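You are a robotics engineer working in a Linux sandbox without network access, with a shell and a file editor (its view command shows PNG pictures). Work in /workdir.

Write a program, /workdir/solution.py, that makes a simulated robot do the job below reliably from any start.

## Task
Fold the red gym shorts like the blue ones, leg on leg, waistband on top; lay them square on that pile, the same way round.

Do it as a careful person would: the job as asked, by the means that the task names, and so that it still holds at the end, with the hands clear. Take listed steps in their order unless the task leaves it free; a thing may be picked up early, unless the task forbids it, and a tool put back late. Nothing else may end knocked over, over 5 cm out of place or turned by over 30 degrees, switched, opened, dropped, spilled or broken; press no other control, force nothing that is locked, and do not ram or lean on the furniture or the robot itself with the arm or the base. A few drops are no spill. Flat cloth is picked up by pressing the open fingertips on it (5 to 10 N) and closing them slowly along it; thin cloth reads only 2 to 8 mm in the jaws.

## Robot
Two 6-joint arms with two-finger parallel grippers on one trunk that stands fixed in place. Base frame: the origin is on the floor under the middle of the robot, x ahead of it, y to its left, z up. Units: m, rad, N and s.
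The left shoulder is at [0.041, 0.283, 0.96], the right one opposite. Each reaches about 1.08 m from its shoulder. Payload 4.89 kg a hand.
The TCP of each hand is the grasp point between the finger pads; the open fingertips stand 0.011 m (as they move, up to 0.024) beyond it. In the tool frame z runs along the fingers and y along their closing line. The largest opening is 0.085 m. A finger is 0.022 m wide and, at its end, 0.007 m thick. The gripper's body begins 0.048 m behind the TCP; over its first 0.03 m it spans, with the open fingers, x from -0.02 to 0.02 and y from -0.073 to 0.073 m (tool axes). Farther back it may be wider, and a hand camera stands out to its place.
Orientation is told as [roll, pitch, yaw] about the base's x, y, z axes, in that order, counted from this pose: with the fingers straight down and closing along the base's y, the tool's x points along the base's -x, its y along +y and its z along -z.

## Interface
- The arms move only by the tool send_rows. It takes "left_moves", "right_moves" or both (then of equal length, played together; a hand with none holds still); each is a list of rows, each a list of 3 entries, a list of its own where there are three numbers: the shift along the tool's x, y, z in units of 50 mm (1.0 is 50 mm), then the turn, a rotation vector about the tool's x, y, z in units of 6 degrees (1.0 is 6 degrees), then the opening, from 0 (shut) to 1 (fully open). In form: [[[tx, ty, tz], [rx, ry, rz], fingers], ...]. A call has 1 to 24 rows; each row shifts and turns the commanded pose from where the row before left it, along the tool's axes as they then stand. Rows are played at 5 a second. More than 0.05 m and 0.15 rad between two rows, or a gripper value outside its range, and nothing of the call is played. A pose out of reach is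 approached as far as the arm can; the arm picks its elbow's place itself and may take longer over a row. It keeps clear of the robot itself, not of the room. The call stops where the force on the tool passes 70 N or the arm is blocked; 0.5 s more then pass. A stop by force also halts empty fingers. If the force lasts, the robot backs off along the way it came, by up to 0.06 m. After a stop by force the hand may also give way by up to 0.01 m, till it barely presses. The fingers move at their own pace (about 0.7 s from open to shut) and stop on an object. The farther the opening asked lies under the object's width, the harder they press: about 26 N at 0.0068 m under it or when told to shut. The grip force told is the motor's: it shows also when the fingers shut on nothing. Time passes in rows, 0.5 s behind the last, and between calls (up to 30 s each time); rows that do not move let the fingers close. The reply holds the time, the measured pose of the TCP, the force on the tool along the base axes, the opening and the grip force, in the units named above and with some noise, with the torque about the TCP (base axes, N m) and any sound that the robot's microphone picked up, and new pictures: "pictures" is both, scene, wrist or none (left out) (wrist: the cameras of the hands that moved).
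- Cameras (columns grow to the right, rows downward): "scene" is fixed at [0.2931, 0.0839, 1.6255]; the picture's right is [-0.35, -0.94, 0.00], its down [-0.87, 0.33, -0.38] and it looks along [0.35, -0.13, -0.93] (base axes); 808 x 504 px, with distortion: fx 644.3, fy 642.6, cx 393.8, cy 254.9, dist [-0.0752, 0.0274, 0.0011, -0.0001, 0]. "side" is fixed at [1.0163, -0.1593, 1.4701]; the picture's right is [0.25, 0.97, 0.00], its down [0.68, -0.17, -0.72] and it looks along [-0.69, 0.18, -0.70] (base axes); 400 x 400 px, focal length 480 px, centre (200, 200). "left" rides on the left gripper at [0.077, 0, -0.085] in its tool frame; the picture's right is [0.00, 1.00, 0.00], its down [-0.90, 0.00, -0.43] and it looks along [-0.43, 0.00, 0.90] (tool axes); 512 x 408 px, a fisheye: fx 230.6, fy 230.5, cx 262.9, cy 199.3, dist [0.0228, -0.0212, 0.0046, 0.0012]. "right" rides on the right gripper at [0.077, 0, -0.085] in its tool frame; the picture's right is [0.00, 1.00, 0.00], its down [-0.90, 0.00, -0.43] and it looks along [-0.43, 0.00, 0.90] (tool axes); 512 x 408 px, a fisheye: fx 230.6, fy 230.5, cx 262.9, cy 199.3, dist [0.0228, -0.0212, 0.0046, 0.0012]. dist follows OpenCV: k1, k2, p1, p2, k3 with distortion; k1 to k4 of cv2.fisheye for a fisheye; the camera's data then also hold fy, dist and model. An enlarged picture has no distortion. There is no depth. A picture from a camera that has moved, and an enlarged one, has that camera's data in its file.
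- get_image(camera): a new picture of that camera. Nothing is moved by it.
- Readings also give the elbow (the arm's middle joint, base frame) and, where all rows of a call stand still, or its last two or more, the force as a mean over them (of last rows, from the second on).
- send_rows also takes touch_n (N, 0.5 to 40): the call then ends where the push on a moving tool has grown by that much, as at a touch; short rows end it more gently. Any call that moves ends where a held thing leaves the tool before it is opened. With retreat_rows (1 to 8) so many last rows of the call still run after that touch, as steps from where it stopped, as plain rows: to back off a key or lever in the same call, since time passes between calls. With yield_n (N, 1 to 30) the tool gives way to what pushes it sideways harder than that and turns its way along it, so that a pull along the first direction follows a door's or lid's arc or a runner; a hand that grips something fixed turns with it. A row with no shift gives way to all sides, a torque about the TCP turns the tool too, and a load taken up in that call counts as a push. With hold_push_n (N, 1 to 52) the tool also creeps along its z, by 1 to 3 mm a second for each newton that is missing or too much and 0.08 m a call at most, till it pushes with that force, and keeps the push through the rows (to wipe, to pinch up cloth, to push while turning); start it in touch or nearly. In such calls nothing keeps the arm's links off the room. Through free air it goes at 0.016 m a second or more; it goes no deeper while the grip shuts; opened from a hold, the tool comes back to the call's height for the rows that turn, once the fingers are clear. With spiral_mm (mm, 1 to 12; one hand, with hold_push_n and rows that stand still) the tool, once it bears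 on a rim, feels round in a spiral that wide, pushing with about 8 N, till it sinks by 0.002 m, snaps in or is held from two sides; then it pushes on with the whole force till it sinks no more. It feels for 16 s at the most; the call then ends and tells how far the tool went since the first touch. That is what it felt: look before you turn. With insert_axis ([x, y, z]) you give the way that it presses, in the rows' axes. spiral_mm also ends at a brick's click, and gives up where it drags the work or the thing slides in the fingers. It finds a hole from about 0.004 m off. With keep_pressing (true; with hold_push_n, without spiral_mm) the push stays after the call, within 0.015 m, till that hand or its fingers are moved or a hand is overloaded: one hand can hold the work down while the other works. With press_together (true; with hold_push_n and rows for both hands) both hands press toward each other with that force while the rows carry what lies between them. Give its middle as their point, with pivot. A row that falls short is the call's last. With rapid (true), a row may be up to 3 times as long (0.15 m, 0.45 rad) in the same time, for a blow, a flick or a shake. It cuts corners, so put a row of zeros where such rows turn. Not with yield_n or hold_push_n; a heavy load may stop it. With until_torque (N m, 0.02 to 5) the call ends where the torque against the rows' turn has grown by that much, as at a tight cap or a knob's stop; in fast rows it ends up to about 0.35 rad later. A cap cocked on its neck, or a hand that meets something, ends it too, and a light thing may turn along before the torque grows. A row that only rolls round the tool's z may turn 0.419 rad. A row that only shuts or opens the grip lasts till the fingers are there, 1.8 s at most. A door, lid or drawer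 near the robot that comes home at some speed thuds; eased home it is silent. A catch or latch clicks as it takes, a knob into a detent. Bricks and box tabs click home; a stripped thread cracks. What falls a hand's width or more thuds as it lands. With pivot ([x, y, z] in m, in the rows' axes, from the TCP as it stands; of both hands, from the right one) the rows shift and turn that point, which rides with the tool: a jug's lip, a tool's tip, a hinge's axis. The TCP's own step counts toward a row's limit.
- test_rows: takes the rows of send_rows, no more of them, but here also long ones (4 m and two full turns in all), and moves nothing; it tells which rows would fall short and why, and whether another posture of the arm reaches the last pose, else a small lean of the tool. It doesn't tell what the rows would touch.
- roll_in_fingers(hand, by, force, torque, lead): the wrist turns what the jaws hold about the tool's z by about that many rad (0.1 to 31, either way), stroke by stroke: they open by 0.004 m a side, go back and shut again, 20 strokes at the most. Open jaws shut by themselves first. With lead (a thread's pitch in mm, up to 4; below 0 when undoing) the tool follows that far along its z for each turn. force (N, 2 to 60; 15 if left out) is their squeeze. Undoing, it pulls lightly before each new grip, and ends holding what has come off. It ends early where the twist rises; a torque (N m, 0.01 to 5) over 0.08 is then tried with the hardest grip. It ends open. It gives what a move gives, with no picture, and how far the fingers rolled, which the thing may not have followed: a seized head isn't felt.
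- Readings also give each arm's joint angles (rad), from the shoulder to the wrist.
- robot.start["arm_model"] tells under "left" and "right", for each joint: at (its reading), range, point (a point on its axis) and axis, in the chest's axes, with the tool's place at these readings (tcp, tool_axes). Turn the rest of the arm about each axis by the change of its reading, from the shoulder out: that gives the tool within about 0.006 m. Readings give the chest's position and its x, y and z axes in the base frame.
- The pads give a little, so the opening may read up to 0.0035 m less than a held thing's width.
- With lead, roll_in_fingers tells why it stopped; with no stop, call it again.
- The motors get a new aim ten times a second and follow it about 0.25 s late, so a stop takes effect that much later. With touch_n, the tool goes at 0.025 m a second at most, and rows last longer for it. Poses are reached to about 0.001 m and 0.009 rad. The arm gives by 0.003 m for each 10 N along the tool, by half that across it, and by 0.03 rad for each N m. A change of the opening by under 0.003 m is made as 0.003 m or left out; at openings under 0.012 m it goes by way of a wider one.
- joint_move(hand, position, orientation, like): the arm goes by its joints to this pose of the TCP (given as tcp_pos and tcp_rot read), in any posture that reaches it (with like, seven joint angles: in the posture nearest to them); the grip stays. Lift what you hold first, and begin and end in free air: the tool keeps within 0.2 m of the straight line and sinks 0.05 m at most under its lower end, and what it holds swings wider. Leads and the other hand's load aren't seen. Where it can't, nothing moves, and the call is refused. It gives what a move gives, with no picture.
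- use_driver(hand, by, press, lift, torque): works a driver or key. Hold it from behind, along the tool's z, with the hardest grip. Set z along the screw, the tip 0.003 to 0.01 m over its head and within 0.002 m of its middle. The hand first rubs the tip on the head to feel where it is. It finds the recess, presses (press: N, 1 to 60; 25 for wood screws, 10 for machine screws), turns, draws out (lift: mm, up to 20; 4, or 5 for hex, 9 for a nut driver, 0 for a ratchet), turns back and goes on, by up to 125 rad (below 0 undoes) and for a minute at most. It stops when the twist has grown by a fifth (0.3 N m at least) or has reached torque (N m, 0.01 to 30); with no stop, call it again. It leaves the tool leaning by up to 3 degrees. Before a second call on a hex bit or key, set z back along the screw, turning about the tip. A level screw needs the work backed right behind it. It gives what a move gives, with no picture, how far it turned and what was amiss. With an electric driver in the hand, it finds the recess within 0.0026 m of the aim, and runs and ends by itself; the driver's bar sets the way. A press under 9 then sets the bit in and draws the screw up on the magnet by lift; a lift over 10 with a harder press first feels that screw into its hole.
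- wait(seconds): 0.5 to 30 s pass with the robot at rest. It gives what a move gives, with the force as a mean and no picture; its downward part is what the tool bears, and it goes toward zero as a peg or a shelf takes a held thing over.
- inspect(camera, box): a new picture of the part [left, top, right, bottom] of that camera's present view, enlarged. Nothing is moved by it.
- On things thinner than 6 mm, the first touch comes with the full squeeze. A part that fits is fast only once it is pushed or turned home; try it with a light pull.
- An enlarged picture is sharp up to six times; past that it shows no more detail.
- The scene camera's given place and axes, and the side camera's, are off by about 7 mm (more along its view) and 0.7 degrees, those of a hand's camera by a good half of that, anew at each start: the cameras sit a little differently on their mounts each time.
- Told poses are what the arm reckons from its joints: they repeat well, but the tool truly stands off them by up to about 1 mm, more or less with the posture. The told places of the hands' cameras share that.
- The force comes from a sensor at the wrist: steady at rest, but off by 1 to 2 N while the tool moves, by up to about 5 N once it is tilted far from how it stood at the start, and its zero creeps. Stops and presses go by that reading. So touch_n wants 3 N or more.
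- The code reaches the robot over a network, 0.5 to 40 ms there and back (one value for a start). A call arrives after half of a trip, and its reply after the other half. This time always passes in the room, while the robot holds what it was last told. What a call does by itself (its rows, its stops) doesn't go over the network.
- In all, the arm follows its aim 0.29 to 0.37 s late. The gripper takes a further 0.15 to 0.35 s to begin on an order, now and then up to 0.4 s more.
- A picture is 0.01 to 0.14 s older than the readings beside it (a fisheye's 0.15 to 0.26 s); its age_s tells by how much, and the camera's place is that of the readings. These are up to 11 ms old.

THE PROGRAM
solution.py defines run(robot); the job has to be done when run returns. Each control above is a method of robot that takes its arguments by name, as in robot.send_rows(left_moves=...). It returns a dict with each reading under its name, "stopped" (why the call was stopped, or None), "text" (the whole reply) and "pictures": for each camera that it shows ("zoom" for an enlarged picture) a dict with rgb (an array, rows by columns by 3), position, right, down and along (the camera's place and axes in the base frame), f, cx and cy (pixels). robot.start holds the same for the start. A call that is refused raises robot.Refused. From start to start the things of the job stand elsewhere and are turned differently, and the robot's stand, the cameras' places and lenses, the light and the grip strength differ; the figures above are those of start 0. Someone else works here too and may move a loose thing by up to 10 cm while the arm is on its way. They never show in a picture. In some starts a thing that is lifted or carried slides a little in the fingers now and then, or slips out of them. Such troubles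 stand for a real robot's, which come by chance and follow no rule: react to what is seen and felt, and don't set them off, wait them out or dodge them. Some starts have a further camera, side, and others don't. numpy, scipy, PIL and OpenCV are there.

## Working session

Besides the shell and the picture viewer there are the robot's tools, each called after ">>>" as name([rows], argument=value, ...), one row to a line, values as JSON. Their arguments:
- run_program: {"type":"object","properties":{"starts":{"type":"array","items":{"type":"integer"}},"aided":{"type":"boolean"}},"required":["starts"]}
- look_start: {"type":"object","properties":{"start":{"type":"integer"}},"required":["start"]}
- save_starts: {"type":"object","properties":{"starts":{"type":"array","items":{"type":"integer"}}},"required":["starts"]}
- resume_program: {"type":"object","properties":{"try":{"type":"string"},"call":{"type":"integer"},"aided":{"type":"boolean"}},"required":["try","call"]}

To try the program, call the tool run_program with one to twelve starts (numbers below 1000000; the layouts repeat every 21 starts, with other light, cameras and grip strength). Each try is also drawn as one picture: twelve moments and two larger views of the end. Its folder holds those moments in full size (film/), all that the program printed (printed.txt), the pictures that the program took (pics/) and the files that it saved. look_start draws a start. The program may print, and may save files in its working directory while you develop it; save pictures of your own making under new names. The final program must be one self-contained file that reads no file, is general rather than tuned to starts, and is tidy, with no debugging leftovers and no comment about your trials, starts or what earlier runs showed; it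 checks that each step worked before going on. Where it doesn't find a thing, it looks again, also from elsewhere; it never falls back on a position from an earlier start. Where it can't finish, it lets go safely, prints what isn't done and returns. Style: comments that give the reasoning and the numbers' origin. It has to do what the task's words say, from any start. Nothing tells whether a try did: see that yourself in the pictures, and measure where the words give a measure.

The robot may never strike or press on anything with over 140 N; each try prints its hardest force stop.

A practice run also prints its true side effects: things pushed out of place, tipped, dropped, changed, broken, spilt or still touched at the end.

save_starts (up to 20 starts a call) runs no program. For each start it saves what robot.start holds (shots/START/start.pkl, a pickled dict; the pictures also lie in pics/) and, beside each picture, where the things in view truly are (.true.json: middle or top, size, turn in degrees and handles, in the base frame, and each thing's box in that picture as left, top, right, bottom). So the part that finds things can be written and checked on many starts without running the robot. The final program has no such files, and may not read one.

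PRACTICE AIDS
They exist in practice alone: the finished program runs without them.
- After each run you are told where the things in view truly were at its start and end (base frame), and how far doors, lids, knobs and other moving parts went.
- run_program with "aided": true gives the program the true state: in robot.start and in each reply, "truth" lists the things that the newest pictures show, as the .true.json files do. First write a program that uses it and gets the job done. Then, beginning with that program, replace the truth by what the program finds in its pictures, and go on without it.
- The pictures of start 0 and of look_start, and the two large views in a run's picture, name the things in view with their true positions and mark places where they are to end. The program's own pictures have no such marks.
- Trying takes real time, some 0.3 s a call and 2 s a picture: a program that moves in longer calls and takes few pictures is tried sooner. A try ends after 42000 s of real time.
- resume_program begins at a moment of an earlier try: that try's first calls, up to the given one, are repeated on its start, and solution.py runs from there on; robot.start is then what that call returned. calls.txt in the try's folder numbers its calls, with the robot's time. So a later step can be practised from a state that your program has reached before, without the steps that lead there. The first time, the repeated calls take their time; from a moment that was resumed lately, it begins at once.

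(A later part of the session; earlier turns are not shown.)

```bash
cd /workdir && sed -n 1,290p src/c_open.py
```

```text
# ---------------------------------------------------------------- where to work

DRAG = 0.03  # cloth is laid down this far short of its place and drawn on, which pulls it straight
UPSIDE_DOWN = np.array([(0, 0.3), (0, -0.3), (-0.43, -0.2), (-0.43, 0.2)])  # the shorts as laid by their hems
# The side seam bulges. Held at these two points, only 12 mm of it lie beyond the line between the hands.
SEAM_GRIPS = np.array([(-0.085, 0.217), (-0.41, 0.29)])
CROSS_GRIPS = np.array([(-FLAP, 0.02), (-FLAP, HIP - 0.02)])  # the ends of the cross fold
SLIDE_GRIPS = np.array([(-0.11, 0.11), (-0.36, 0.16)])  # the middles of the halved shorts' upper and lower part


class Planner:
    """Chooses places on the table where the cloth has room and both hands can do the next steps."""

    def __init__(self, bench):
        self.bench = bench

    def places(self, step, turns):
        points = self.bench.map.points()[::step, ::step].reshape(-1, 2)
        near = np.minimum(*(self.bench.spare(hand, points) for hand in HANDS)) > -0.3
        points = points[near & (self.bench.on_table(points) > 0.01)]
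        return np.c_[np.repeat(points, turns, 0), np.tile(np.arange(turns) * 2 * np.pi / turns, len(points))]

    def grip_costs(self, places, stops, roughly=False):
        """The cost of taking two points of the cloth through stops of (points, height, slant): with
        the left hand at the first point, and with the right hand there."""
        costs = np.zeros((2, len(places)))
        for points, height, slant in stops:
            one, other = placed(points[0], places), placed(points[1], places)
            room = np.array([self.bench.duet(*pair, height, slant, roughly) for pair in ((one, other), (other, one))])
            costs += lack(room, 0.06) + 10 * lack(room, 0.01)
        return costs

    def lying_cost(self, shape, places, pushed=None):
        room = self.bench.room(placed(np.vstack([shape, resampled(shape, 0.1)]), places), pushed).min(1)
        return lack(room, 0.07) + 10 * lack(room, 0.025)

    @staticmethod
    def best(places, cost):
        """The place of least cost; a rough cost first sorts out the hopeless ones."""
        places = places[np.argsort(cost(places, True))[:2500]]
        costs = cost(places, False)
        return places[np.argmin(costs)], costs.min()

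    def trail(self, holder, taker, length):
        """Where one hand draws the hanging cloth out (from the origin along x), for the taker to reach its tail."""
        bench, places = self.bench, self.places(3, 36)
        tail, end = places[:, :2], placed((length, 0), places)
        cost = lack(bench.room(placed([(0, 0), (0.15, 0), (0.3, 0)], places)), 0.2).sum(1)
        cost += lack(bench.room(end), 0.18 if taker == holder else 0.1)
        cost += 20 * (lack(bench.spare(holder, tail, HANG, 1.0), 0.03) + lack(bench.spare(holder, end, 0.3), 0.03))
        cost += 5 * lack(bench.spare(taker, placed([(0, 0), (0.15, 0)], places)), 0.13).sum(1)
        cost += 0.001 * norm(tail - bench.body.pose(holder)[:2])
        cost += sum(lack(SIDE[holder] * point[:, 1], -0.15) for point in (tail, end))  # clear of the resting arm
        if taker != holder:
            cost += 0.1 * lack(SIDE[holder] * np.sin(places[:, 2]), 0.5)
        return places[np.argmin(cost)]

    def spread(self, span, shape, later, pushed=None):
        """Where two hands that far apart lay the cloth down (moving along x, up to the origin), the
        sign of y on which the left hand is, and the cost."""
        ends = np.array([(0, span / 2), (0, -span / 2)])
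        stops = [(ends - [LENGTH + DRAG, 0], LENGTH, 1.0), (ends, 0, 0.55)]

        def cost(places, roughly):
            hanging = self.bench.off_tray(placed([(-LENGTH - DRAG, y) for y in (-0.25, 0, 0.25)], places), pushed)
            return (self.lying_cost(shape, places, pushed) + 4 * lack(hanging.min(1), 0.0)
                    + self.grip_costs(places, stops, roughly).min(0) + later(places, roughly))

        place, least = self.best(self.places(3, 48), cost)
        print("spread plan", place.round(3), round(least, 4), "room", self.bench.room(placed(shape, place), pushed).min().round(3))  # DEV
        return place, (1, -1)[np.argmin(self.grip_costs(place[None], stops))], least

    def by_corners(self):
        def later(places, roughly):
            return self.grip_costs(places, [([(-0.38, WAIST), (-0.38, -WAIST)], 0, 0.0)], roughly).min(0)

        return self.spread(0.58, UPSIDE_DOWN, later)

    def by_waist(self, pushed=None):
        mirror = [1, self.bench.side]
        lay_at = self.tray_for_laying(0.0)

        def later(places, roughly):
            fold = [(SEAM_GRIPS * mirror * [1, -1], 0, 0.5), ((SEAM_GRIPS - [0, 0.04]) * mirror, 0, 0.5)]
            # What is amiss for the last step costs no more than sliding the halved shorts does.
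            last = np.minimum(self.cross_cost(places, lay_at, lay_at, roughly), 0.003)
            askew = np.abs(wrap(places[:, 2] - self.bench.pile[2]))
            return self.grip_costs(places, fold, roughly).min(0) + last + 0.1 * lack(2.0, askew)

        return self.spread(2 * WAIST - 0.03, OPEN, later, pushed)

    def tray_stops(self):
        """How far the tray may be pushed either way: on the table, and with a hand still able to get behind it."""
        bench, stops = self.bench, []
        for pushed in np.arange(-32, 33, 2) / 100:
            place = np.r_[bench.tray_middle(pushed), bench.pile[2]]
            behind = placed((0, np.sign(pushed) * (TRAY[1] + 0.05)), place)
            ends = placed([(x, np.sign(pushed) * TRAY[1]) for x in (-0.11, 0.11)], place)
            if pushed == 0 or min(bench.on_table(ends).min(), bench.spare(bench.nearest_hand(behind), behind, HOVER, 0.1)) > 0:
                stops.append(pushed)
        return np.array(stops)

    def tray_aside(self, cloth):
        """Where the tray stands while the shorts are opened: where it is, unless that cramps the work."""
        stops = self.tray_stops()
        far = stops[np.argmax([self.bench.off_tray(cloth.middle, pushed) for pushed in stops])]
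        return min((0.0, far / 2, far), key=lambda pushed: self.by_waist(pushed)[2] + 0.005 * abs(pushed))

    def cross_hands(self):
        """The hands for the cross fold's ends at the crotch and at the side seam, as the pile lies."""
        crotch, seam = placed(CROSS_GRIPS * [1, self.bench.side], self.bench.pile)
        return HANDS if abs(skew_of({"left": crotch, "right": seam}) - angle_of(crotch)) < np.pi / 2 else HANDS[::-1]

    def tray_for_laying(self, wish):
        """The tray's stop nearest to the wish at which both hands reach over the pile."""
        bench, stops = self.bench, self.tray_stops()
        piles = bench.pile + np.outer(stops - bench.pushed, np.r_[left_of(along(bench.pile[2])), 0])
        cost = 0.001 * np.abs(stops - wish)
        for hand, grip in zip(self.cross_hands(), CROSS_GRIPS * [1, bench.side]):
            for back, height, slant in ((0.02, 0.05, 0.7), (FLAP + DRAG, FLAP + 0.07, 1.0)):
                cost += lack(bench.spare(hand, placed(grip + [back, 0], piles), height, slant), 0.005)
        return stops[np.argmin(cost)]

    def cross_cost(self, places, pushed, lay_at, roughly):
        """The cost of taking the halved shorts up at these places, the tray being pushed on to lay_at first."""
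        mirror = [1, self.bench.side]
        grips = self.grip_costs(places, [(CROSS_GRIPS * mirror, 0, 0.3)], roughly)[HANDS.index(self.cross_hands()[0])]
        return grips + np.maximum(*(self.lying_cost(HALF * mirror, places, stop) for stop in (pushed, lay_at)))

    def for_laying(self, now):
        """Where to slide the halved shorts (None: they can stay) and where to push the tray."""
        bench, grips, plans = self.bench, SLIDE_GRIPS * [1, self.bench.side], []
        for lay_at in {self.tray_for_laying(0.0), self.tray_for_laying(bench.pushed)}:
            def cost(places, roughly):
                slide = sum(self.grip_costs(at, [(grips, 0, 0.6)], roughly) for at in (now[None], places)).min(0)
                way = norm(placed(grips, places) - placed(grips, now)).mean(1)
                return self.cross_cost(places, bench.pushed, lay_at, roughly) + slide + 0.005 + 0.02 * way

            plans.append((None, self.cross_cost(now[None], bench.pushed, lay_at, False)[0], lay_at))
            plans.append((*self.best(self.places(3, 48), cost), lay_at))
        print("lay plans", [(p if p is None else p.round(2), round(c, 4), a) for p, c, a in plans])  # DEV
        place, _, lay_at = min(plans, key=lambda plan: plan[1] + 0.005 * abs(plan[2]))
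        return place, lay_at


# ---------------------------------------------------------------- the job

HANG = 0.72  # the longest way through the cloth, corner to corner
PATIENCE = 1800  # seconds of the robot's time after which no further step is begun


class Job:
    """Opens the shorts out, folds them leg on leg, then folds them across in the air and lays them
    on the pile. Each step is chosen from what the last one left on the table."""

    def __init__(self, robot):
        self.bench = Bench(robot)
        self.body, self.planner = self.bench.body, Planner(self.bench)
        self.cloth = None  # the red patch as last seen
        self.state = "heap"  # or what the last step made of it: "spread", "hung", "open", "halved", "done"
        self.place = None  # where that step left it
        self.aside = 0.0
        self.setbacks = 0  # in a row

    def do(self):
        heap = self.bench.survey()
        for hand in HANDS:
            self.bench.calibrate(hand, heap.middle)
        self.bench.look_at_pile()
        self.aside = self.planner.tray_aside(self.look(heap.outline))
        while self.state != "done":
            if self.body.reading["t"] > PATIENCE:
                raise Failed("the shorts would not come out neatly folded")
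            try:
                print("STEP", self.state, self.body.reading["t"])  # DEV
                self.step()
                self.setbacks = 0
            except Setback as setback:
                print(f"Going back a step: {setback}.")
                self.setbacks += 1
                if self.setbacks > 1:
                    self.state = "heap"
                if not self.holders():
                    self.look(self.cloth.outline, 0.15)

    def step(self):
        if self.holders() or self.setbacks > 1:
            return self.shake_out()
        if self.state == "halved":
            return self.lay_on_pile()
        fit = Fit(self.cloth, OPEN)
        ends, shown = waistband(self.cloth)
        print("seen", fit.place.round(3), np.round([fit.cover, fit.mean, fit.worst, shown], 3))  # DEV
        if self.state == "open":
            return self.fold_legs(fit)
        if self.state == "hung":
            return self.smooth_out(fit)
        if shown > 0.2 and norm(ends[0] - ends[1]) > 0.26:  # more than a doubled band or a hem could show
            return self.spread_by_waist(ends)
        if self.state == "spread":
            return self.spread_by_tail()
        return self.shake_out()

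    def holders(self):
        return [hand for hand in HANDS if self.body.holds(hand)]

    def look(self, points, margin=0.05, height=0.004):
        self.cloth = self.bench.find(TopView.red, points, margin, height)
        return self.cloth

    # ---- holding and carrying

    def take(self, tries, turn=None, force=7):
        """Pinch the cloth. Each try is an opening and, for each hand, a point and a closing angle;
        only hands that have missed so far make the next try."""
        for opening, grips in tries:
            grips = {hand: grip for hand, grip in grips.items() if not self.body.holds(hand)}
            points, closing = ({hand: grip[k] for hand, grip in grips.items()} for k in (0, 1))
            if all(map(self.pinchable, points.values())):
                if self.bench.pinch(self.bench.stance(points, closing, turn), opening, force):
                    return
        holding = [hand for hand in tries[0][1] if self.body.holds(hand)]
        if holding:
            self.bench.let_go(holding)
        raise Setback("the fingers did not get hold of the cloth")

    def pinchable(self, points):
        """Whether both fingertips would stand on the table or on the pile, and not astride the tray's rim."""
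        return (self.bench.on_table(points) > 0.012) & (np.abs(self.bench.off_tray(points) + 0.01) > 0.035)

    def corner_tries(self, corners):
        """Closing along each corner's bisector, then wider, then wider and across it."""
        inward = {hand: self.cloth.inward(corner) for hand, corner in corners.items()}
        return [(opening, {hand: (corner + (opening / 2 + 0.012) * inward[hand], angle_of(inward[hand]) + turn)
                           for hand, corner in corners.items()})
                for opening, turn in ((PINCH_OPENING, 0.0), (0.06, 0.0), (0.06, np.pi / 2))]

    def carry(self, *stops, **options):
        """Move the hands that hold the cloth through these stops, and make sure they still hold it."""
        self.state, ways = "heap", {hand: [stop[hand] for stop in stops] for hand in stops[0]}
        if self.bench.clash(ways):
            raise Setback("the arms are in each other's way")
        self.body.move(ways, **options)
        if not all(self.body.holds(hand) for hand in ways):
            raise Setback("the cloth slipped out of the fingers")
        if "touch_n" not in options and not self.bench.arrived(stops[-1]):
            raise Setback("the hands did not get to their goal")

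    @staticmethod
    def abreast(place, side, span, x):
        return {hand: placed((x, side * SIDE[hand] * span / 2), place) for hand in HANDS}

    def over(self, points, height):
        """Both hands' poses over these points, turned as the line between them turns."""
        now = {hand: self.body.pose(hand) for hand in HANDS}
        turn = skew_of(points) - skew_of(now)
        return {hand: pose_at(points[hand], self.bench.top + height, now[hand][3] + turn) for hand in HANDS}

    def wrist_turns(self, start, end):
        """How far each wrist rolls while the hands carry the cloth from one pair of points to the other."""
        turn = skew_of(end) - skew_of(start)
        return {hand: turn + arm.swivel(start[hand]) - arm.swivel(end[hand]) for hand, arm in self.body.arm.items()}

    def span(self):
        return norm(self.body.pose("left")[:2] - self.body.pose("right")[:2])

    def hang(self, place, side, span, length, level=0.0):
        """Lift the cloth, which hangs that long, and bring it to where it is laid down from. The line
        between the hands turns on the way without going slack."""
        now = {hand: self.body.pose(hand)[:2] for hand in HANDS}
        end = self.abreast(place, side, span, -length - DRAG)
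        stops = []
        for share in np.linspace(0, 1, 7):
            middle = (1 - share) * sum(now.values()) / 2 + share * sum(end.values()) / 2
            half = span / 2 * along(np.pi / 2 + (1 - share) * skew_of(now) + share * skew_of(end))
            stops.append(self.over({hand: middle + SIDE[hand] * half for hand in HANDS}, level + length + 0.03))
        self.carry(*stops, settle=2)

    def lay(self, place, side, span, length, level=0.0):
        """Lay the hanging cloth down from its lower edge on: the hands go forward as far as they sink."""
        way = ((0.04 - length, length - 0.07), (-0.06, 0.035), (-0.02, 0.013))
        self.carry(*(self.over(self.abreast(place, side, span, x), level + height) for x, height in way), speed=0.2)
        self.bench.let_go(HANDS)

    # ---- opening the shorts out

    def spread(self, place, side, widest, shape):
        """Hang the cloth between both hands, pull it taut and lay it on the table."""
```

```bash
cd /workdir && sed -n 290,540p src/c_open.py
```

```text
        """Hang the cloth between both hands, pull it taut and lay it on the table."""
        self.hang(place, side, self.span(), LENGTH)
        # 7 N is nearly three times the shorts' weight: enough to straighten the edge between the hands.
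        self.carry(self.over(self.abreast(place, side, max(widest, self.span()), -LENGTH - DRAG), LENGTH + 0.03), touch_n=7)
        print("span", self.span())  # DEV
        self.lay(place, side, self.span() - 0.004, LENGTH)
        self.look(placed(shape, place))
        self.place = place

    def loose_corners(self, hand):
        """The cloth's corners that this hand can pinch, sharpest first."""
        corners = [point for point, _ in self.cloth.corners(widest=3.1)
                   if self.pinchable(point + 0.032 * self.cloth.inward(point)) and self.bench.spare(hand, point) > -0.02]
        if not corners:
            raise Setback("no corner of the shorts is within reach")
        return np.array(corners)

    def trail(self, holder, taker):
        """Hang the cloth from one hand and draw it out on the table, so that the corner that hung
        lowest lies bare at the far end; the taker pinches that corner."""
        bench, length = self.bench, 0.46
        place, start = self.planner.trail(holder, taker, length), self.body.pose(holder)
        tail, end = place[:2], placed((length, 0), place)
        if not bench.arrived({OTHER[holder]: bench.rest(OTHER[holder])}):
            bench.travel({OTHER[holder]: bench.rest(OTHER[holder])})
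        up = pose_at(start, max(start[2], bench.top + 0.3), start[3])
        self.carry({holder: up}, {holder: pose_at(tail, bench.top + HANG, start[3])}, settle=2)
        heights = (0.3, HOVER) if taker == holder else (0.3,)
        self.carry(*({holder: pose_at(end, bench.top + height, start[3])} for height in heights))
        if taker == holder:
            bench.let_go([holder])
        view = bench.view(placed([(0, 0), (0.2, 0)], place), 0.14)
        tip = Patch(view, view.red())
        if tip.area < 0.005:
            raise Setback("the shorts' loose end is not to be seen")
        self.cloth = tip
        corners = self.loose_corners(taker)
        self.take(self.corner_tries({taker: corners[np.argmin(unplaced(corners, place)[:, 0])]}))

    def put_down(self):
        """Lower whatever is held onto the free table and let it go."""
        bench, holders = self.bench, self.holders()
        if not holders:
            return
        hand = max(holders, key=self.body.width)
        bench.let_go([OTHER[hand]])
        bench.travel({OTHER[hand]: bench.rest(OTHER[hand])})
        start, spot = self.body.pose(hand), self.planner.trail(hand, hand, 0.0)[:2]
        self.body.move({hand: [pose_at(spot, bench.top + height, start[3]) for height in (0.5, HOVER)]})
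        bench.let_go([hand])
        self.look(spot, 0.35)

    def shake_out(self):
        """Whatever point the shorts hang from, a corner hangs lowest. Taking the lowest point twice
        gives two far corners, between which the shorts fall open."""
        if len(self.holders()) == 2 or self.setbacks > 1:
            self.put_down()
        if self.holders():
            hand = self.holders()[0]
            self.bench.let_go([OTHER[hand]])
        else:
            if abs(self.bench.pushed - self.aside) > 0.03 and self.setbacks < 2:
                self.move_tray(self.aside)
            hand = self.bench.nearest_hand(self.cloth.middle)
            corners = self.loose_corners(hand)
            self.take(self.corner_tries({hand: corners[self.setbacks % len(corners)]}))
            self.trail(hand, hand)
        self.trail(hand, OTHER[hand])
        self.spread(*self.planner.by_corners()[:2], 0.66, UPSIDE_DOWN)
        self.state = "spread"

    def spread_by_corners(self, one, other):
        hands, room = self.bench.share(one, other)
        if room < -0.01:
            return self.shake_out()
        place, side, _ = self.planner.by_corners()
        corners = dict(zip(hands, (one, other)))
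        self.take(self.corner_tries(corners), self.wrist_turns(corners, self.abreast(place, side, 0.58, 0)))
        self.spread(place, side, 0.66, UPSIDE_DOWN)
        self.state = "spread"

    def spread_by_tail(self):
        """Shorts that were held by a waist corner and a hem corner trail the other hem corner, nearer
        to the waist. That one and the farther held corner are the two hems, below which the waist hangs free."""
        outline = self.cloth.outline
        own = unplaced(outline, self.place)
        tail = outline[np.argmin(own[:, 0])]
        held = [outline[np.argmax(own @ (0.5, side))] for side in (1, -1)]
        self.spread_by_corners(tail, max(held, key=lambda corner: norm(corner - tail)))

    def spread_by_waist(self, ends):
        hands, room = self.bench.share(*ends)
        if room < -0.01:
            return self.shake_out()
        place, side, _ = self.planner.by_waist()
        corners, band = dict(zip(hands, ends)), unit(ends[1] - ends[0])
        down = left_of(band)  # the outline runs anticlockwise
        # Closing across the band pleats it lengthwise, which springs open again and leaves the corners square.
        tries = [(opening, {hand: (end + inset * way * band + (opening / 2 + 0.005) * down, angle_of(down))
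                            for hand, end, way in zip(hands, ends, (1, -1))})
                 for opening, inset in ((0.036, 0.015), (0.05, 0.022), (0.06, 0.035))]
        self.take(tries, self.wrist_turns(corners, self.abreast(place, side, 2 * WAIST, 0)))
        print("flipped", (hands[0] == "left") == (side > 0))  # DEV
        self.spread(place, side, 2 * WAIST, OPEN)
        self.state = "hung"

    def smooth(self, fit, centre, within, strokes):
        """Hold the cloth down at the centre and stroke outward wherever it falls short of its shape."""
        bench, rim = self.bench, np.vstack([fit.shape, resampled(fit.shape, 0.01)])
        tried = np.where(norm(rim - centre) > 0.16, 0, 2)
        for _ in range(strokes):
            short = -self.cloth.inside(fit.at(rim))
            k = np.argmax(np.where(tried < 2, short - 0.01 * tried, -1))
            if short[k] - 0.01 * tried[k] < within or tried[k] > 1:
                break
            tried += norm(rim - rim[k]) < 0.06
            pin, way, reach = fit.at(centre), fit.way(rim[k] - centre), norm(rim[k] - centre)
            # A flap that is turned over has its edge twice as far in as the cloth falls short.
            line = pin + np.linspace(max(reach - 2 * short[k] - 0.04, 0.12), reach, 20)[:, None] * way
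            line = line[bench.room(line) > 0.025]
            print("stroke", rim[k].round(2), short[k].round(3), len(line))  # DEV
            if len(line) < 5:
                continue
            (holder, stroker), _ = bench.share(pin, line[-1])
            paths = {hand: [pose_at(point, bench.top, self.body.wound(hand, pin, angle_of(way), np.pi)) for point in points]
                     for hand, points in ((holder, [pin]), (stroker, line[[0, -1]]))}
            bench.rub(paths, 3.5)
            fit = Fit(self.look(fit.at(fit.shape)), fit.shape, fit.place)
            print("seen", fit.place.round(3), np.round([fit.cover, fit.mean, fit.worst], 3))  # DEV
        return fit

    def smooth_out(self, fit):
        """Smooth the shorts that were laid by their waist, or else hang them by their hems once more."""
        if fit.mean < 0.024:
            fit = self.smooth(fit, np.array([-0.22, 0.0]), 0.02, 5)
        if fit.worst < 0.04:
            self.state = "open"
            return
        own = unplaced(self.cloth.outline, self.place)
        self.spread_by_corners(*(self.cloth.outline[np.argmax(own @ (-1, side))] for side in (1, -1)))

    # ---- folding

    def fold_legs(self, fit):
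        """Carry one side seam over onto the other. The hands rise and sink as far as they go across,
        so the cloth hangs plumb from them and the lower leg is not pulled along."""
        bench, mirror = self.bench, np.array([1, self.bench.side])
        over = fit.way((0, bench.side))
        edges = [fit.edge(grip * mirror * [1, -1], (0, -bench.side)) for grip in SEAM_GRIPS]
        stops = [(SEAM_GRIPS * mirror * [1, flip], 0, 0.6) for flip in (-1, 0.85)]
        hands = (HANDS, HANDS[::-1])[np.argmin(self.planner.grip_costs(fit.place[None], stops))]
        tries = [(opening, {hand: (edge + inset * over, fit.place[2] + closing) for hand, edge in zip(hands, edges)})
                 for opening, inset, closing in FOLD_TRIES]
        self.take(tries)
        stops = [{} for _ in range(4)]
        for hand in hands:
            start = self.body.pose(hand)
            width = (fit.place[:2] - start[:2]) @ over
            for stop, (across, height, lean) in zip(stops, ((0.5 * width, 0.62 * width, 0.0), (width, width, 0.3),
                                                            (1.5 * width - 0.02, 0.55 * width, 0.6), (2 * width - 0.03, 0.022, 0.7))):
                stop[hand] = pose_at(start[:2] + across * over, bench.top + height, start[3], -lean * over)
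        self.carry(*stops, speed=0.2)
        bench.let_go(HANDS)
        half = Fit(self.look(fit.at(HALF * mirror)), HALF * mirror, fit.place)
        print("seen half", half.place.round(3), np.round([half.cover, half.mean, half.worst], 3))  # DEV
        half = self.smooth(half, np.array([-0.22, 0.04]) * mirror, 0.02, 3)
        if half.worst > 0.05:
            raise Setback("the legs do not lie on each other")
        self.state, self.place = "halved", half.place

    def slide(self, start, end):
        """Slide the halved shorts over the table as they lie: the fingertips grip cloth better than the table does."""
        grips = SLIDE_GRIPS * [1, self.bench.side]
        end = np.r_[end[:2], start[2] + wrap(end[2] - start[2])]
        places = np.linspace(start, end, 6)
        hands = (HANDS, HANDS[::-1])[np.argmin(self.planner.grip_costs(places, [(grips, 0, 0.6)]).sum(1))]
        paths = {}
        for hand, grip in zip(hands, grips):
            yaw = self.body.wound(hand, placed(grip, places[3]), places[3, 2], np.pi) - places[3, 2]
            paths[hand] = [pose_at(placed(grip, place), self.bench.top, yaw + place[2]) for place in places]
        self.bench.rub(paths, 5)
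        self.place = Fit(self.look(placed(HALF * [1, self.bench.side], end)), HALF * [1, self.bench.side], end).place

    def move_tray(self, pushed):
        """Push the tray, and see by what lies on it how far it went."""
        bench = self.bench
        covered = bench.off_tray(self.cloth.middle) < 0
        if not covered:
            bench.look_at_pile()
        pile, before, cloth = bench.pile, bench.pushed, self.cloth
        bench.push_tray(pushed)
        if covered:
            self.look(cloth.outline + (bench.pile - pile)[:2], height=PILE_HEIGHT + 0.006)
            bench.pile = pile + np.r_[self.cloth.middle - cloth.middle, 0]
        else:
            bench.look_at_pile()
            self.look(cloth.outline)
        bench.pushed = before + unplaced(bench.pile[:2], pile)[1]

    def lay_on_pile(self):
        """Lift the halved shorts by both ends of the cross fold, so that they fold by their own weight,
        and lay them on the pile with the legs leading: those end underneath, the waistband on top."""
        bench, mirror = self.bench, np.array([1, self.bench.side])
        place, lay_at = self.planner.for_laying(self.place)
        if place is not None:
            self.slide(self.place, place)
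        if abs(lay_at - bench.pushed) > 0.015:
            self.move_tray(lay_at)
        else:
            bench.look_at_pile()
        half = Fit(self.cloth, HALF * mirror, self.place)
        # The fold's bend takes up about 8 mm of each flap.
        x = unplaced(half.edge((0, bench.side * WAIST / 2), (1, 0)), half.place)[0] - FLAP - 0.008
        outward, up = half.way((0, bench.side)), half.way((1, 0))
        crotch = half.edge((x + 0.03, 0), (0, -bench.side)) - 0.03 * up
        seam = half.edge((x, bench.side * HIP), (0, bench.side))
        hands = self.planner.cross_hands()
        tries = [(opening, {hand: (edge + inset * way * outward, half.place[2])
                            for hand, edge, way in zip(hands, (crotch, seam), (1, -1))})
                 for opening, inset in ((0.045, 0.02), (0.06, 0.03))]
        place = np.r_[placed((-FLAP, bench.side * HIP / 2), bench.pile), bench.pile[2] + np.pi]
        side = bench.side * SIDE[hands[0]]
        self.take(tries, self.wrist_turns(dict(zip(hands, (crotch, seam))), self.abreast(place, side, HIP, 0)), force=10)
        span = self.span() + 0.006
        self.hang(place, side, span, FLAP, PILE_HEIGHT)
        self.lay(place, side, span, FLAP, PILE_HEIGHT)
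        self.look(placed(FOLDED * mirror, bench.pile), height=PILE_HEIGHT + 0.006)
        own = unplaced(self.cloth.outline, bench.pile) * mirror
        fit = Fit(self.cloth, FOLDED * mirror, bench.pile)
        print("RES final edges", (own.min(0) - FOLDED.min(0)).round(3), (own.max(0) - FOLDED.max(0)).round(3), "size", np.ptp(own, axis=0).round(3), (fit.place - bench.pile).round(3), np.round([fit.cover, fit.mean, fit.worst], 3))  # DEV
        self.state = "done"

    def tidy_up(self):
        """Leave the hands empty and clear, and the tray where it stood."""
        for _ in range(3):
            try:
                self.put_down()
                if abs(self.bench.pushed) > 0.015:
                    self.move_tray(0.0)
            except (Setback, Failed) as trouble:
                print(f"While tidying up: {trouble}.")
        self.body.opening.update(dict.fromkeys(HANDS, FULL_OPENING))
        self.bench.travel({hand: self.bench.rest(hand) for hand in HANDS})


FOLD_TRIES = ((0.034, 0.014, 0.0), (0.05, 0.022, 0.0))
```

```bash
cd /workdir && cat dev/fake.py dev/rec.py dev/e6.py build.sh dev/lg.sh dev/sheet.py
```

```text
"""Kinematic stand-in for the robot: the cloth is drawn wherever the program expects it. Catches crashes and bad rows."""
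import pickle,numpy as np,cv2,sys,os,time,traceback
from scipy.spatial.transform import Rotation as Ro
M=pickle.load(open('/workdir/dev/maps.pkl','rb'))
class Fake:
    class Refused(Exception):pass
    def __init__(s,i,G):
        s.G=G;S=pickle.load(open('/workdir/runs/009_start10/my/start.pkl','rb'));s.start=dict(S);s.m=M[i]
        s.grid=G['Grid']((0.8,0),(0.8,1.5),0.002);s.red=s.m['heap'];s.band=None;s.blue=s.m['goal'].copy();s.redz=0.754
        s.p={h:np.array(S[h+'_tcp_pos']) for h in G['HANDS']};s.R={h:Ro.from_euler('xyz',S[h+'_tcp_rot']).as_matrix()@G['FINGERS_DOWN'] for h in s.p}
        s.w={h:0.085 for h in s.p};s.t=0;s.n=0
        s.cam={h:{k:((S['pictures'][h][k]-(s.p[h] if k=='position' else 0))@s.R[h]) for k in('position','right','down','along')} for h in s.p}
        s.body=G['Body'](s);J,B=G['Job'],G['Bench']
        for C,n in ((J,'look'),(B,'push_tray')):
            if not hasattr(C,'_'+n): setattr(C,'_'+n,getattr(C,n))
        def look(j,points,margin=0.05,height=0.004):
            P=np.array(points)
            if P.ndim==2 and (len(P)<30 or height>0.01):
                s.red=P;s.redz=0.75+height;s.band=None
                if len(P)==4:
                    s.n+=1
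                    if s.n==1: s.red=np.array([P[0],P[1],P[2]*.6+P[3]*.4])
                    else: s.band=P[2:]+0.04*G['unit'](P[0]+P[1]-P[2]-P[3])
            return J._look(j,points,margin,height)
        def push(b,pushed):
            old=b.pile.copy();B._push_tray(b,pushed);s.blue+=b.pile-old;print('push',round(pushed,3),'cloth off tray',b.off_tray(s.red).min().round(3))
        J.look=look;B.push_tray=push
    def reply(s,st=None,pics={}):
        o=dict(stopped=st,text='t:',t=round(s.t,1),pictures=pics,truth=s.start['truth'])
        for h in s.p:
            o[h+'_tcp_pos']=s.p[h].round(4).tolist();o[h+'_tcp_rot']=Ro.from_matrix(s.R[h]@s.G['FINGERS_DOWN']).as_euler('xyz').round(3).tolist()
            o[h+'_grip_width']=round(s.w[h],4);o[h+'_contact_force']=[0,0,0]
        return o
    def send_rows(s,**k):
        hs=[h for h in s.p if h+'_moves' in k];n=len(k[hs[0]+'_moves']);assert 1<=n<=24 and all(len(k[h+'_moves'])==n for h in hs)
        m=3 if k.get('rapid') else 1;s.t+=0.5+n/5;worst=1;gap=1;low=1
        assert not(k.get('rapid') and k.get('hold_push_n'))
        for i in range(n):
            for h in hs:
                t,r,g=k[h+'_moves'][i];t=np.array(t)*.05;r=np.radians(r)*6
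                assert np.linalg.norm(t)<=.05*m and np.linalg.norm(r)<=.15*m and 0<=g<=1,(t,r,g)
                s.p[h]=s.p[h]+s.R[h]@t;s.R[h]=s.R[h]@Ro.from_rotvec(r).as_matrix();s.w[h]=max(g*.085,.0045)
                if k.get('touch_n')==5 and s.p[h][2]<0.772: s.p[h][2]=0.772;return s.reply('touch')
            s.body.reading=s.reply();P={h:s.body.pose(h) for h in s.p}
            low=min(low,*[min(P[h][2]+s.G['shorter'](s.w[h]),(s.body.arm[h].balls(P[h])[:,2]-s.G['Arm'].RADII)[[9,11,12,13]].min())-0.75 for h in hs])
            worst=min(worst,*[s.body.arm[h].slack(P[h]) for h in hs]);gap=min(gap,s.body.gap(**P))
        st='>'.join(x.name for x in traceback.extract_stack() if x.filename.endswith('solution.py') and x.name not in('run','send','move','main','do','step','f'))
        if worst<-0.006 or gap<0.03 or low<0: print('WARN slack %.3f gap %.3f low %.3f'%(worst,gap,low),st)
        if st.endswith('pinch') and k.get('hold_push_n'):
            q=[(round(float(np.linalg.norm(P[h][4:])),2),round(float(s.R[h][2,1]),2)) for h in hs]
            if max(a for a,b in q)>0.3 or max(abs(b) for a,b in q)>0.03: print('slant,unlevel',q,st)
        return s.reply()
    def get_image(s,camera):
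        if camera not in s.p: return s.reply()
        h=camera;c=dict(s.start['pictures'][h]);G=s.G
        for k,v in s.cam[h].items(): c[k]=s.R[h]@v+(s.p[h] if k=='position' else 0)
        v,u=np.indices((408,512));x=(u-c['cx'])/c['f'];y=(v-c['cy'])/c['fy'];td=np.hypot(x,y)+1e-9;th=td.copy();k=c['dist']
        for _ in range(4): a=th*th;th=td/(1+a*(k[0]+a*(k[1]+a*(k[2]+a*k[3]))))
        d=(np.sin(th)*x/td)[...,None]*c['right']+(np.sin(th)*y/td)[...,None]*c['down']+np.cos(th)[...,None]*c['along']
        im=np.full((408,512,3),110,np.uint8)
        L=[(s.m['table'],.75,(225,190,130)),(G['placed'](G['FOLDED']*[1,-1],s.blue),.786,(45,60,105)),(s.red,s.redz,(190,65,55))]
        if s.band is not None:
            n=0.0025*G['left_of'](G['unit'](s.band[1]-s.band[0]));L.append((np.vstack([s.band+n,s.band[::-1]-n]),s.redz,(160,55,46)))
        for poly,z,col in L:
            P=c['position'][:2]+d[...,:2]*((c['position'][2]-z)/np.maximum(-d[...,2],.01))[...,None]
            q=((P-s.grid.corner)/s.grid.cell).astype(np.float32)
            im[cv2.remap(s.grid.filled(poly).astype(np.uint8),q[...,1],q[...,0],0)>0]=col
        c['rgb']=im
        return s.reply(pics={h:c})
if __name__=='__main__':
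    os.makedirs('/tmp/fk%d'%os.getpid(),exist_ok=True);os.chdir('/tmp/fk%d'%os.getpid())
    G={};exec(compile(open('/workdir/solution.py').read(),'solution.py','exec'),G)
    for i in map(int,sys.argv[1:]):
        t=time.time();G['run'](Fake(i,G));print('==',i,round(time.time()-t,1),flush=True);os.system("grep -v '^#\\|TRUE%s' log.txt; grep '^#.* t=' log.txt|tail -1|cut -c1-20"%os.environ.get('HIDE',''))


# ======== dev recorder (not part of the final program)
import os, pickle, sys, time, traceback
class Rec:
    def __init__(s, robot):
        s.r=robot; s.start=robot.start; s.Refused=robot.Refused; s.n=0; s.t0=time.time(); s.T=None; s.all={}
        os.makedirs('my',exist_ok=True); s.note(robot.start)
        pickle.dump(robot.start,open('my/start.pkl','wb'))
    def note(s,o):
        for t in o.get('truth',[]) or []:
            if t['name'].startswith('red'): s.T=t
    def __getattr__(s,name):
        def f(**k):
            s.n+=1
            o=getattr(s.r,name)(**k); s.note(o)
            st='>'.join(x.name for x in traceback.extract_stack()[:-1] if x.filename.endswith('solution.py') and x.name not in('run','send','move','main','<listcomp>'))
            opt={a:b for a,b in k.items() if not a.endswith('_moves')}
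            if name=='send_rows':
                hs=[h for h in HANDS if h+'_moves' in k]
                print(f"#{s.n} t={o['t']} w={time.time()-s.t0:.0f} {st} n={len(k[hs[0]+'_moves'])} {opt or ''}",*[f"{h[0]}{np.round(o[h+'_tcp_pos'],3).tolist()} F{o[h+'_contact_force']} M{o.get(h+'_moment')} w{o[h+'_grip_width']}" for h in hs],('STOP '+o['stopped'][:110]) if o['stopped'] else '')
                extra=[l for l in o['text'].split('\n') if not l.startswith(('t:','left_','right_','chest','left joints','right joints','stopped'))]
                if extra: print('    EXTRA',extra)
            else: print(f"#{s.n} {name} {st} {opt}")
            if o.get('pictures'):
                pickle.dump(dict(pictures=o['pictures'],truth=o.get('truth'),stack=st),open(f'my/{s.n:03d}.pkl','wb'))
            if name=='send_rows' and o.get('truth') and s.T: print('    TRUE',s.T['own_corners'],s.T['neck'],s.T['lies_open'],s.T['top_z'])
            sys.stdout.flush()
            return o
        return f
def run(robot):
    keep=sys.stdout; sys.stdout=open('log.txt','w')
    try: main(Rec(robot))
    except Exception: traceback.print_exc(file=sys.stdout); print('CRASH',traceback.format_exc()[-300:],file=keep)
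    finally: sys.stdout.flush(); sys.stdout=keep
START=int(os.getcwd().split('start')[-1].split('_')[0]) if 'start' in os.getcwd() else 0

FAKE='fk' in os.getcwd()
ORDER=[0,1,2,5,7,8,9,10,13,14,17,19]
PATIENCE=400
def main(robot):
    global FOLD_TRIES
    v=(ORDER.index(START) if START in ORDER else 0)%3;print('variant',v)
    FOLD_TRIES=[FOLD_TRIES,((0.032,0.018,np.pi/2),(0.045,0.026,np.pi/2)),((0.04,0.012,np.pi/2),(0.04,0.022,np.pi/2))][v]
    j=Job(robot)
    try: j.do()
    except Failed as e: print('FAILED',e)
    j.tidy_up()
    pickle.dump(dict(mount=j.bench.mount_error,pile=j.bench.pile,top=j.bench.top,table=j.bench.table),open('my/bench.pkl','wb'))
#!/bin/sh
cat src/a_base.py src/b2_pattern.py src/b_bench.py src/c_open.py dev/rec.py dev/$1.py > solution.py
#!/bin/sh
# lg.sh run start : compact log
grep -v TRUE /workdir/runs/$(printf %03d $1)_start$2/log.txt | sed 's/ w=[0-9]*//; s/ M\[[^]]*\]//g; s/, /,/g; s/{.rapid.: True}//' | cut -c1-${3:-210}
# sheet.py out size half run:start[:indices] ...   top views of the recorded pictures, true corners marked
import os,sys,glob,pickle
exec(open('/workdir/src/a_base.py').read())
out,S,half=sys.argv[1],int(sys.argv[2]),float(sys.argv[3]);cols=int(sys.argv[4])
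rows=[]
for a in sys.argv[5:]:
    a=a.split(':');fs=sorted(glob.glob(f'/workdir/runs/{int(a[0]):03d}_start{a[1]}/my/[0-9]*.pkl'))
    if len(a)>2:
        if a[2].startswith('#'): fs=[f for f in fs if str(int(f[-7:-4])) in a[2][1:].split(',')]
        elif a[2][0].isalpha(): fs=[f for f in fs if a[2] in pickle.load(open(f,'rb'))['stack']]
        else: fs=eval('fs['+a[2].replace('..',':')+']')
    ims=[]
    for f in fs if isinstance(fs,list) else [fs]:
        d=pickle.load(open(f,'rb'));cam=list(d['pictures'].values())[0]
        if list(d['pictures'])[0] not in HANDS:
            if 'ALL' in os.environ:
                im=cam['rgb'][...,::-1];k=S/max(im.shape);im=cv2.resize(im,None,fx=k,fy=k,interpolation=cv2.INTER_AREA);im=np.pad(im,((0,S-im.shape[0]),(0,S-im.shape[1]),(0,0)))
                cv2.putText(im,a[1]+'#'+f[-7:-4],(4,14),0,0.45,(255,255,255),1);ims.append(im)
            continue
        T=[t for t in d['truth'] or [] if t['name'].startswith('red')]
        v=TopView(cam,Grid((0.8,0),(0.65,1.2),0.01),0.754);p=Patch(v,v.red())
        c=T[0]['centre'][:2] if T else (p.middle if p.area else cam['position'][:2])
        g=Grid(c,half,2*half/S);v=TopView(cam,g,0.754)
        im=v.rgb.astype(np.uint8)[::-1,::-1,::-1].copy()
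        if T:
            for k,q in enumerate(T[0]['own_corners']+[T[0]['neck']]):
                q=np.array(q);e=cam['position'];q=e+(q-e)*(e[2]-0.754)/max(e[2]-q[2],0.01)
                ij=(S-1-(q[:2]-g.corner)/g.cell).round().astype(int)
                cv2.circle(im,(int(ij[1]),int(ij[0])),3,[(0,255,0),(0,160,0),(255,255,0),(255,0,0),(255,255,255)][k],1)
        cv2.putText(im,a[1]+'#'+f[-7:-4],(4,14),0,0.45,(255,255,255),2);cv2.putText(im,a[1]+'#'+f[-7:-4],(4,14),0,0.45,(0,0,0),1);ims.append(im)
    rows.append(ims)
if cols: al=sum(rows,[]);rows=[al[i:i+cols] for i in range(0,len(al),cols)]
rows=[np.hstack(r) for r in rows if r];W=max(r.shape[1] for r in rows)
cv2.imwrite(out,np.vstack([np.pad(r,((0,0),(0,W-r.shape[1]),(0,0))) for r in rows]))
```

```bash
cd /workdir && ./build.sh e6 && (time HIDE='\|calibrate\|^pile\|variant' python dev/fake.py 0 1 2 3 5 6 7 8 9 > /tmp/f1.txt 2>&1 &  HIDE='\|calibrate\|^pile\|variant' python dev/fake.py 10 11 13 14 15 16 17 18 19 20 > /tmp/f2.txt 2>&1; wait); cat /tmp/f1.txt | cut -c1-170 | head -230
```

```text
== 0 18.5
spread plan [0.87  0.16  0.785] 0.0189 room -0.001
spread plan [0.87  0.16  0.785] 0.0189 room -0.001
spread plan [0.87  0.16  0.785] 0.0189 room -0.001
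STEP heap 25.7
seen [ 0.693 -0.288  5.146] [0.158 0.112 0.289 0.   ]
spread plan [ 0.918 -0.104  5.76 ] 0.0115 room 0.023
span 0.6600701250624815
STEP spread 79.8
seen [0.682 0.169 2.293] [0.578 0.054 0.186 0.   ]
spread plan [ 0.918 -0.104  5.76 ] 0.0115 room 0.023
slant,unlevel [(0.55, -0.0), (0.0, -0.0)] spread_by_tail>spread_by_corners>take>pinch
span 0.6600201209054161
STEP spread 103.4
seen [0.542 0.113 2.619] [0.959 0.017 0.145 0.   ]
spread plan [ 0.918 -0.104  5.76 ] 0.0115 room 0.023
slant,unlevel [(0.6, -0.0), (0.0, -0.0)] spread_by_tail>spread_by_corners>take>pinch
span 0.6600201209054161
STEP spread 126.0
seen [0.541 0.113 2.62 ] [0.959 0.017 0.145 0.   ]
spread plan [ 0.918 -0.104  5.76 ] 0.0115 room 0.023
slant,unlevel [(0.6, -0.0), (0.0, -0.0)] spread_by_tail>spread_by_corners>take>pinch
span 0.6600201209054161
STEP spread 149.2
seen [0.542 0.112 2.62 ] [0.959 0.017 0.144 0.   ]
spread plan [ 0.918 -0.104  5.76 ] 0.0115 room 0.023
span 0.6600201209054161
STEP spread 171.4
seen [0.542 0.113 2.619] [0.959 0.017 0.145 0.   ]
spread plan [ 0.918 -0.104  5.76 ] 0.0115 room 0.023
slant,unlevel [(0.6, -0.0), (0.0, -0.0)] spread_by_tail>spread_by_corners>take>pinch
span 0.6600201209054161
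STEP spread 194.2
seen [0.54  0.111 2.628] [0.959 0.017 0.146 0.   ]
spread plan [ 0.918 -0.104  5.76 ] 0.0115 room 0.023
span 0.6600201209054161
STEP spread 216.4
seen [0.544 0.114 2.612] [0.959 0.017 0.145 0.   ]
spread plan [ 0.918 -0.104  5.76 ] 0.0115 room 0.023
span 0.6599335193790357
STEP spread 238.6
seen [0.543 0.114 2.615] [0.959 0.017 0.144 0.   ]
spread plan [ 0.918 -0.104  5.76 ] 0.0115 room 0.023
slant,unlevel [(0.6, 0.0), (0.0, -0.0)] spread_by_tail>spread_by_corners>take>pinch
span 0.6599335193790357
STEP spread 261.4
seen [0.542 0.113 2.62 ] [0.959 0.017 0.144 0.   ]
spread plan [ 0.918 -0.104  5.76 ] 0.0115 room 0.023
span 0.6600201209054161
STEP spread 283.6
seen [0.543 0.114 2.615] [0.959 0.017 0.145 0.   ]
spread plan [ 0.918 -0.104  5.76 ] 0.0115 room 0.023
slant,unlevel [(0.55, -0.0), (0.0, -0.0)] spread_by_tail>spread_by_corners>take>pinch
span 0.6599335193790357
STEP spread 306.4
seen [0.541 0.111 2.625] [0.959 0.017 0.145 0.   ]
spread plan [ 0.918 -0.104  5.76 ] 0.0115 room 0.023
slant,unlevel [(0.55, 0.0), (0.0, -0.0)] spread_by_tail>spread_by_corners>take>pinch
span 0.6600201209054161
STEP spread 329.0
seen [0.541 0.112 2.624] [0.959 0.017 0.144 0.424]
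spread plan [0.87  0.16  0.785] 0.0189 room -0.001
flipped True
span 0.37596868220637736
STEP hung 351.4
seen [0.87  0.161 0.786] [0.997 0.001 0.005 0.   ]
STEP open 351.4
seen [0.87  0.161 0.786] [0.997 0.001 0.005 0.   ]
seen half [0.871 0.161 0.784] [0.992 0.001 0.004]
STEP halved 366.9
lay plans [(None, np.float64(0.1285), np.float64(0.08)), (array([0.53, 0.11, 1.96]), np.float64(0.008), np.float64(0.08))]
push 0.08 cloth off tray 0.099
RES final edges [-0.002 -0.001] [0.001 0.001] size [0.268 0.3  ] [ 0. -0. -0.] [0.994 0.001 0.003]
push 0.0 cloth off tray -0.096
#220 t=426.8 w=18 ti
== 1 19.1
spread plan [0.51  0.136 3.142] 0.0514 room -0.022
spread plan [ 0.558 -0.2    3.272] 0.015 room 0.042
spread plan [ 0.558 -0.176  3.272] 0.0148 room 0.045
STEP heap 26.3
seen [ 1.229 -0.382  6.715] [0.193 0.107 0.295 0.   ]
push -0.16 cloth off tray 0.419
slant,unlevel [(0.8, -0.0)] shake_out>trail>take>pinch
spread plan [ 1.014 -0.152  0.131] 0.0001 room 0.068
WARN slack -0.008 gap 0.112 low 0.037 shake_out>spread>hang>carry
span 0.6599537332268074
STEP spread 101.4
seen [ 0.656 -0.08   2.954] [0.581 0.054 0.185 0.   ]
spread plan [ 1.014 -0.152  0.131] 0.0001 room 0.068
span 0.6599406791523008
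STEP spread 124.8
seen [ 0.584 -0.208  3.273] [0.961 0.017 0.148 0.   ]
spread plan [ 1.014 -0.152  0.131] 0.0001 room 0.068
span 0.6599406791523008
STEP spread 147.8
seen [ 0.583 -0.21   3.275] [0.961 0.017 0.149 0.   ]
spread plan [ 1.014 -0.152  0.131] 0.0001 room 0.068
span 0.6600528766697407
STEP spread 171.4
seen [ 0.583 -0.208  3.271] [0.961 0.017 0.149 0.   ]
spread plan [ 1.014 -0.152  0.131] 0.0001 room 0.068
span 0.6599406791523008
STEP spread 194.8
seen [ 0.583 -0.206  3.267] [0.961 0.017 0.148 0.   ]
spread plan [ 1.014 -0.152  0.131] 0.0001 room 0.068
span 0.6600528766697407
STEP spread 218.2
seen [ 0.583 -0.207  3.27 ] [0.961 0.017 0.149 0.   ]
spread plan [ 1.014 -0.152  0.131] 0.0001 room 0.068
span 0.6599537332268074
STEP spread 241.6
seen [ 0.583 -0.208  3.271] [0.961 0.017 0.148 0.   ]
spread plan [ 1.014 -0.152  0.131] 0.0001 room 0.068
span 0.6600528766697407
STEP spread 264.6
seen [ 0.583 -0.206  3.266] [0.961 0.017 0.149 0.   ]
spread plan [ 1.014 -0.152  0.131] 0.0001 room 0.068
span 0.6599406791523008
STEP spread 287.6
seen [ 0.583 -0.208  3.272] [0.961 0.017 0.149 0.   ]
spread plan [ 1.014 -0.152  0.131] 0.0001 room 0.068
span 0.6600267873351808
STEP spread 310.6
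seen [ 0.583 -0.208  3.27 ] [0.961 0.017 0.148 0.   ]
spread plan [ 1.014 -0.152  0.131] 0.0001 room 0.068
span 0.6599406791523008
STEP spread 334.2
seen [ 0.583 -0.208  3.273] [0.961 0.017 0.149 0.   ]
spread plan [ 1.014 -0.152  0.131] 0.0001 room 0.068
span 0.6600267873351808
STEP spread 357.2
seen [ 0.583 -0.207  3.269] [0.961 0.017 0.148 0.   ]
spread plan [ 1.014 -0.152  0.131] 0.0001 room 0.068
span 0.6600398245560641
STEP spread 380.2
seen [ 0.583 -0.207  3.27 ] [0.961 0.017 0.148 0.   ]
spread plan [ 1.014 -0.152  0.131] 0.0001 room 0.068
span 0.6599406791523008
FAILED the shorts would not come out neatly folded
push 0.0 cloth off tray -0.032
#213 t=421.9 w=19 ti
== 2 15.0
spread plan [0.726 0.064 4.712] 0.1325 room -0.037
spread plan [0.726 0.064 4.712] 0.1325 room -0.037
spread plan [0.726 0.064 4.712] 0.1325 room -0.037
STEP heap 25.9
seen [0.791 0.624 7.429] [0.18  0.11  0.301 0.   ]
spread plan [0.942 0.352 0.   ] 0.0334 room -0.024
span 0.6600000075757576
STEP spread 81.3
seen [0.602 0.469 2.816] [0.579 0.054 0.188 0.   ]
spread plan [0.942 0.352 0.   ] 0.0334 room -0.024
span 0.6600000075757576
STEP spread 105.3
seen [0.507 0.35  3.147] [0.963 0.017 0.148 0.41 ]
spread plan [0.726 0.064 4.712] 0.1325 room -0.037
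flipped True
Going back a step: the arms are in each other's way.
STEP heap 111.2
spread plan [0.942 0.352 0.   ] 0.0334 room -0.024
span 0.66
STEP spread 182.5
seen [0.507 0.354 3.135] [0.964 0.017 0.149 0.409]
spread plan [0.726 0.064 4.712] 0.1325 room -0.037
flipped True
Going back a step: the arms are in each other's way.
STEP heap 188.4
spread plan [0.942 0.352 0.   ] 0.0334 room -0.024
span 0.66
STEP spread 261.5
seen [0.507 0.354 3.135] [0.964 0.017 0.149 0.418]
spread plan [0.726 0.064 4.712] 0.1325 room -0.037
flipped True
Going back a step: the arms are in each other's way.
STEP heap 267.4
spread plan [0.942 0.352 0.   ] 0.0334 room -0.024
span 0.66
STEP spread 338.5
seen [0.507 0.352 3.141] [0.963 0.017 0.148 0.41 ]
spread plan [0.726 0.064 4.712] 0.1325 room -0.037
flipped True
Going back a step: the arms are in each other's way.
STEP heap 344.4
spread plan [0.942 0.352 0.   ] 0.0334 room -0.024
span 0.6600000075757576
FAILED the shorts would not come out neatly folded
#210 t=419.4 w=15 ti
== 3 11.2
spread plan [ 0.51  -0.08   3.272] 0.0671 room -0.031
spread plan [0.51  0.112 3.011] 0.0369 room -0.013
spread plan [0.51  0.16  3.142] 0.0154 room 0.012
STEP heap 26.9
seen [ 1.146 -0.143  0.229] [0.167 0.114 0.31  0.   ]
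push -0.32 cloth off tray 0.489
spread plan [1.014 0.088 0.   ] 0.0 room 0.072
span 0.6599999999999999
STEP spread 105.6
seen [0.675 0.205 2.807] [0.578 0.054 0.192 0.   ]
spread plan [1.014 0.088 0.   ] 0.0 room 0.072
span 0.6599999999999999
STEP spread 128.8
seen [0.58  0.088 3.142] [0.961 0.017 0.147 0.395]
spread plan [0.51  0.16  3.142] 0.0154 room 0.012
flipped False
span 0.37586784834598447
STEP hung 150.6
seen [0.51  0.16  3.142] [0.997 0.001 0.005 0.   ]
STEP open 150.6
seen [0.51  0.16  3.142] [0.997 0.001 0.005 0.   ]
slant,unlevel [(0.6, 0.0), (0.0, 0.0)] fold_legs>take>pinch
WARN slack -0.000 gap 0.027 low 0.019 fold_legs>carry
seen half [0.509 0.16  3.141] [0.995 0.001 0.003]
STEP halved 168.4
lay plans [(None, np.float64(0.3139), np.float64(0.0)), (array([ 0.56, -0.1 ,  3.01]), np.float64(0.0114), np.float64(0.0)), (None, np.float64(0.3573), np.float64(-0.06))
push -0.06 cloth off tray 0.06
RES final edges [-0.001 -0.002] [0.001 0.001] size [0.267 0.3  ] [-0.     0.001 -0.002] [0.993 0.001 0.003]
push 0.0 cloth off tray -0.068
#123 t=230.2 w=11 ti
== 5 20.9
spread plan [0.51  0.088 3.011] 0.0541 room -0.02
spread plan [ 0.414 -0.248  3.011] 0.012 room 0.013
spread plan [ 0.462 -0.104  3.011] 0.0051 room 0.037
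STEP heap 27.1
seen [ 0.149 -0.492  3.432] [0.192 0.108 0.302 0.   ]
push -0.32 cloth off tray 0.609
slant,unlevel [(0.35, -0.0)] shake_out>trail>take>pinch
spread plan [ 0.99  -0.176  0.131] 0.0 room 0.104
span 0.6600398245560641
STEP spread 101.9
seen [ 0.632 -0.104  2.964] [0.581 0.054 0.183 0.   ]
real	2m29.640s
user	2m23.372s
sys	0m4.130s
```

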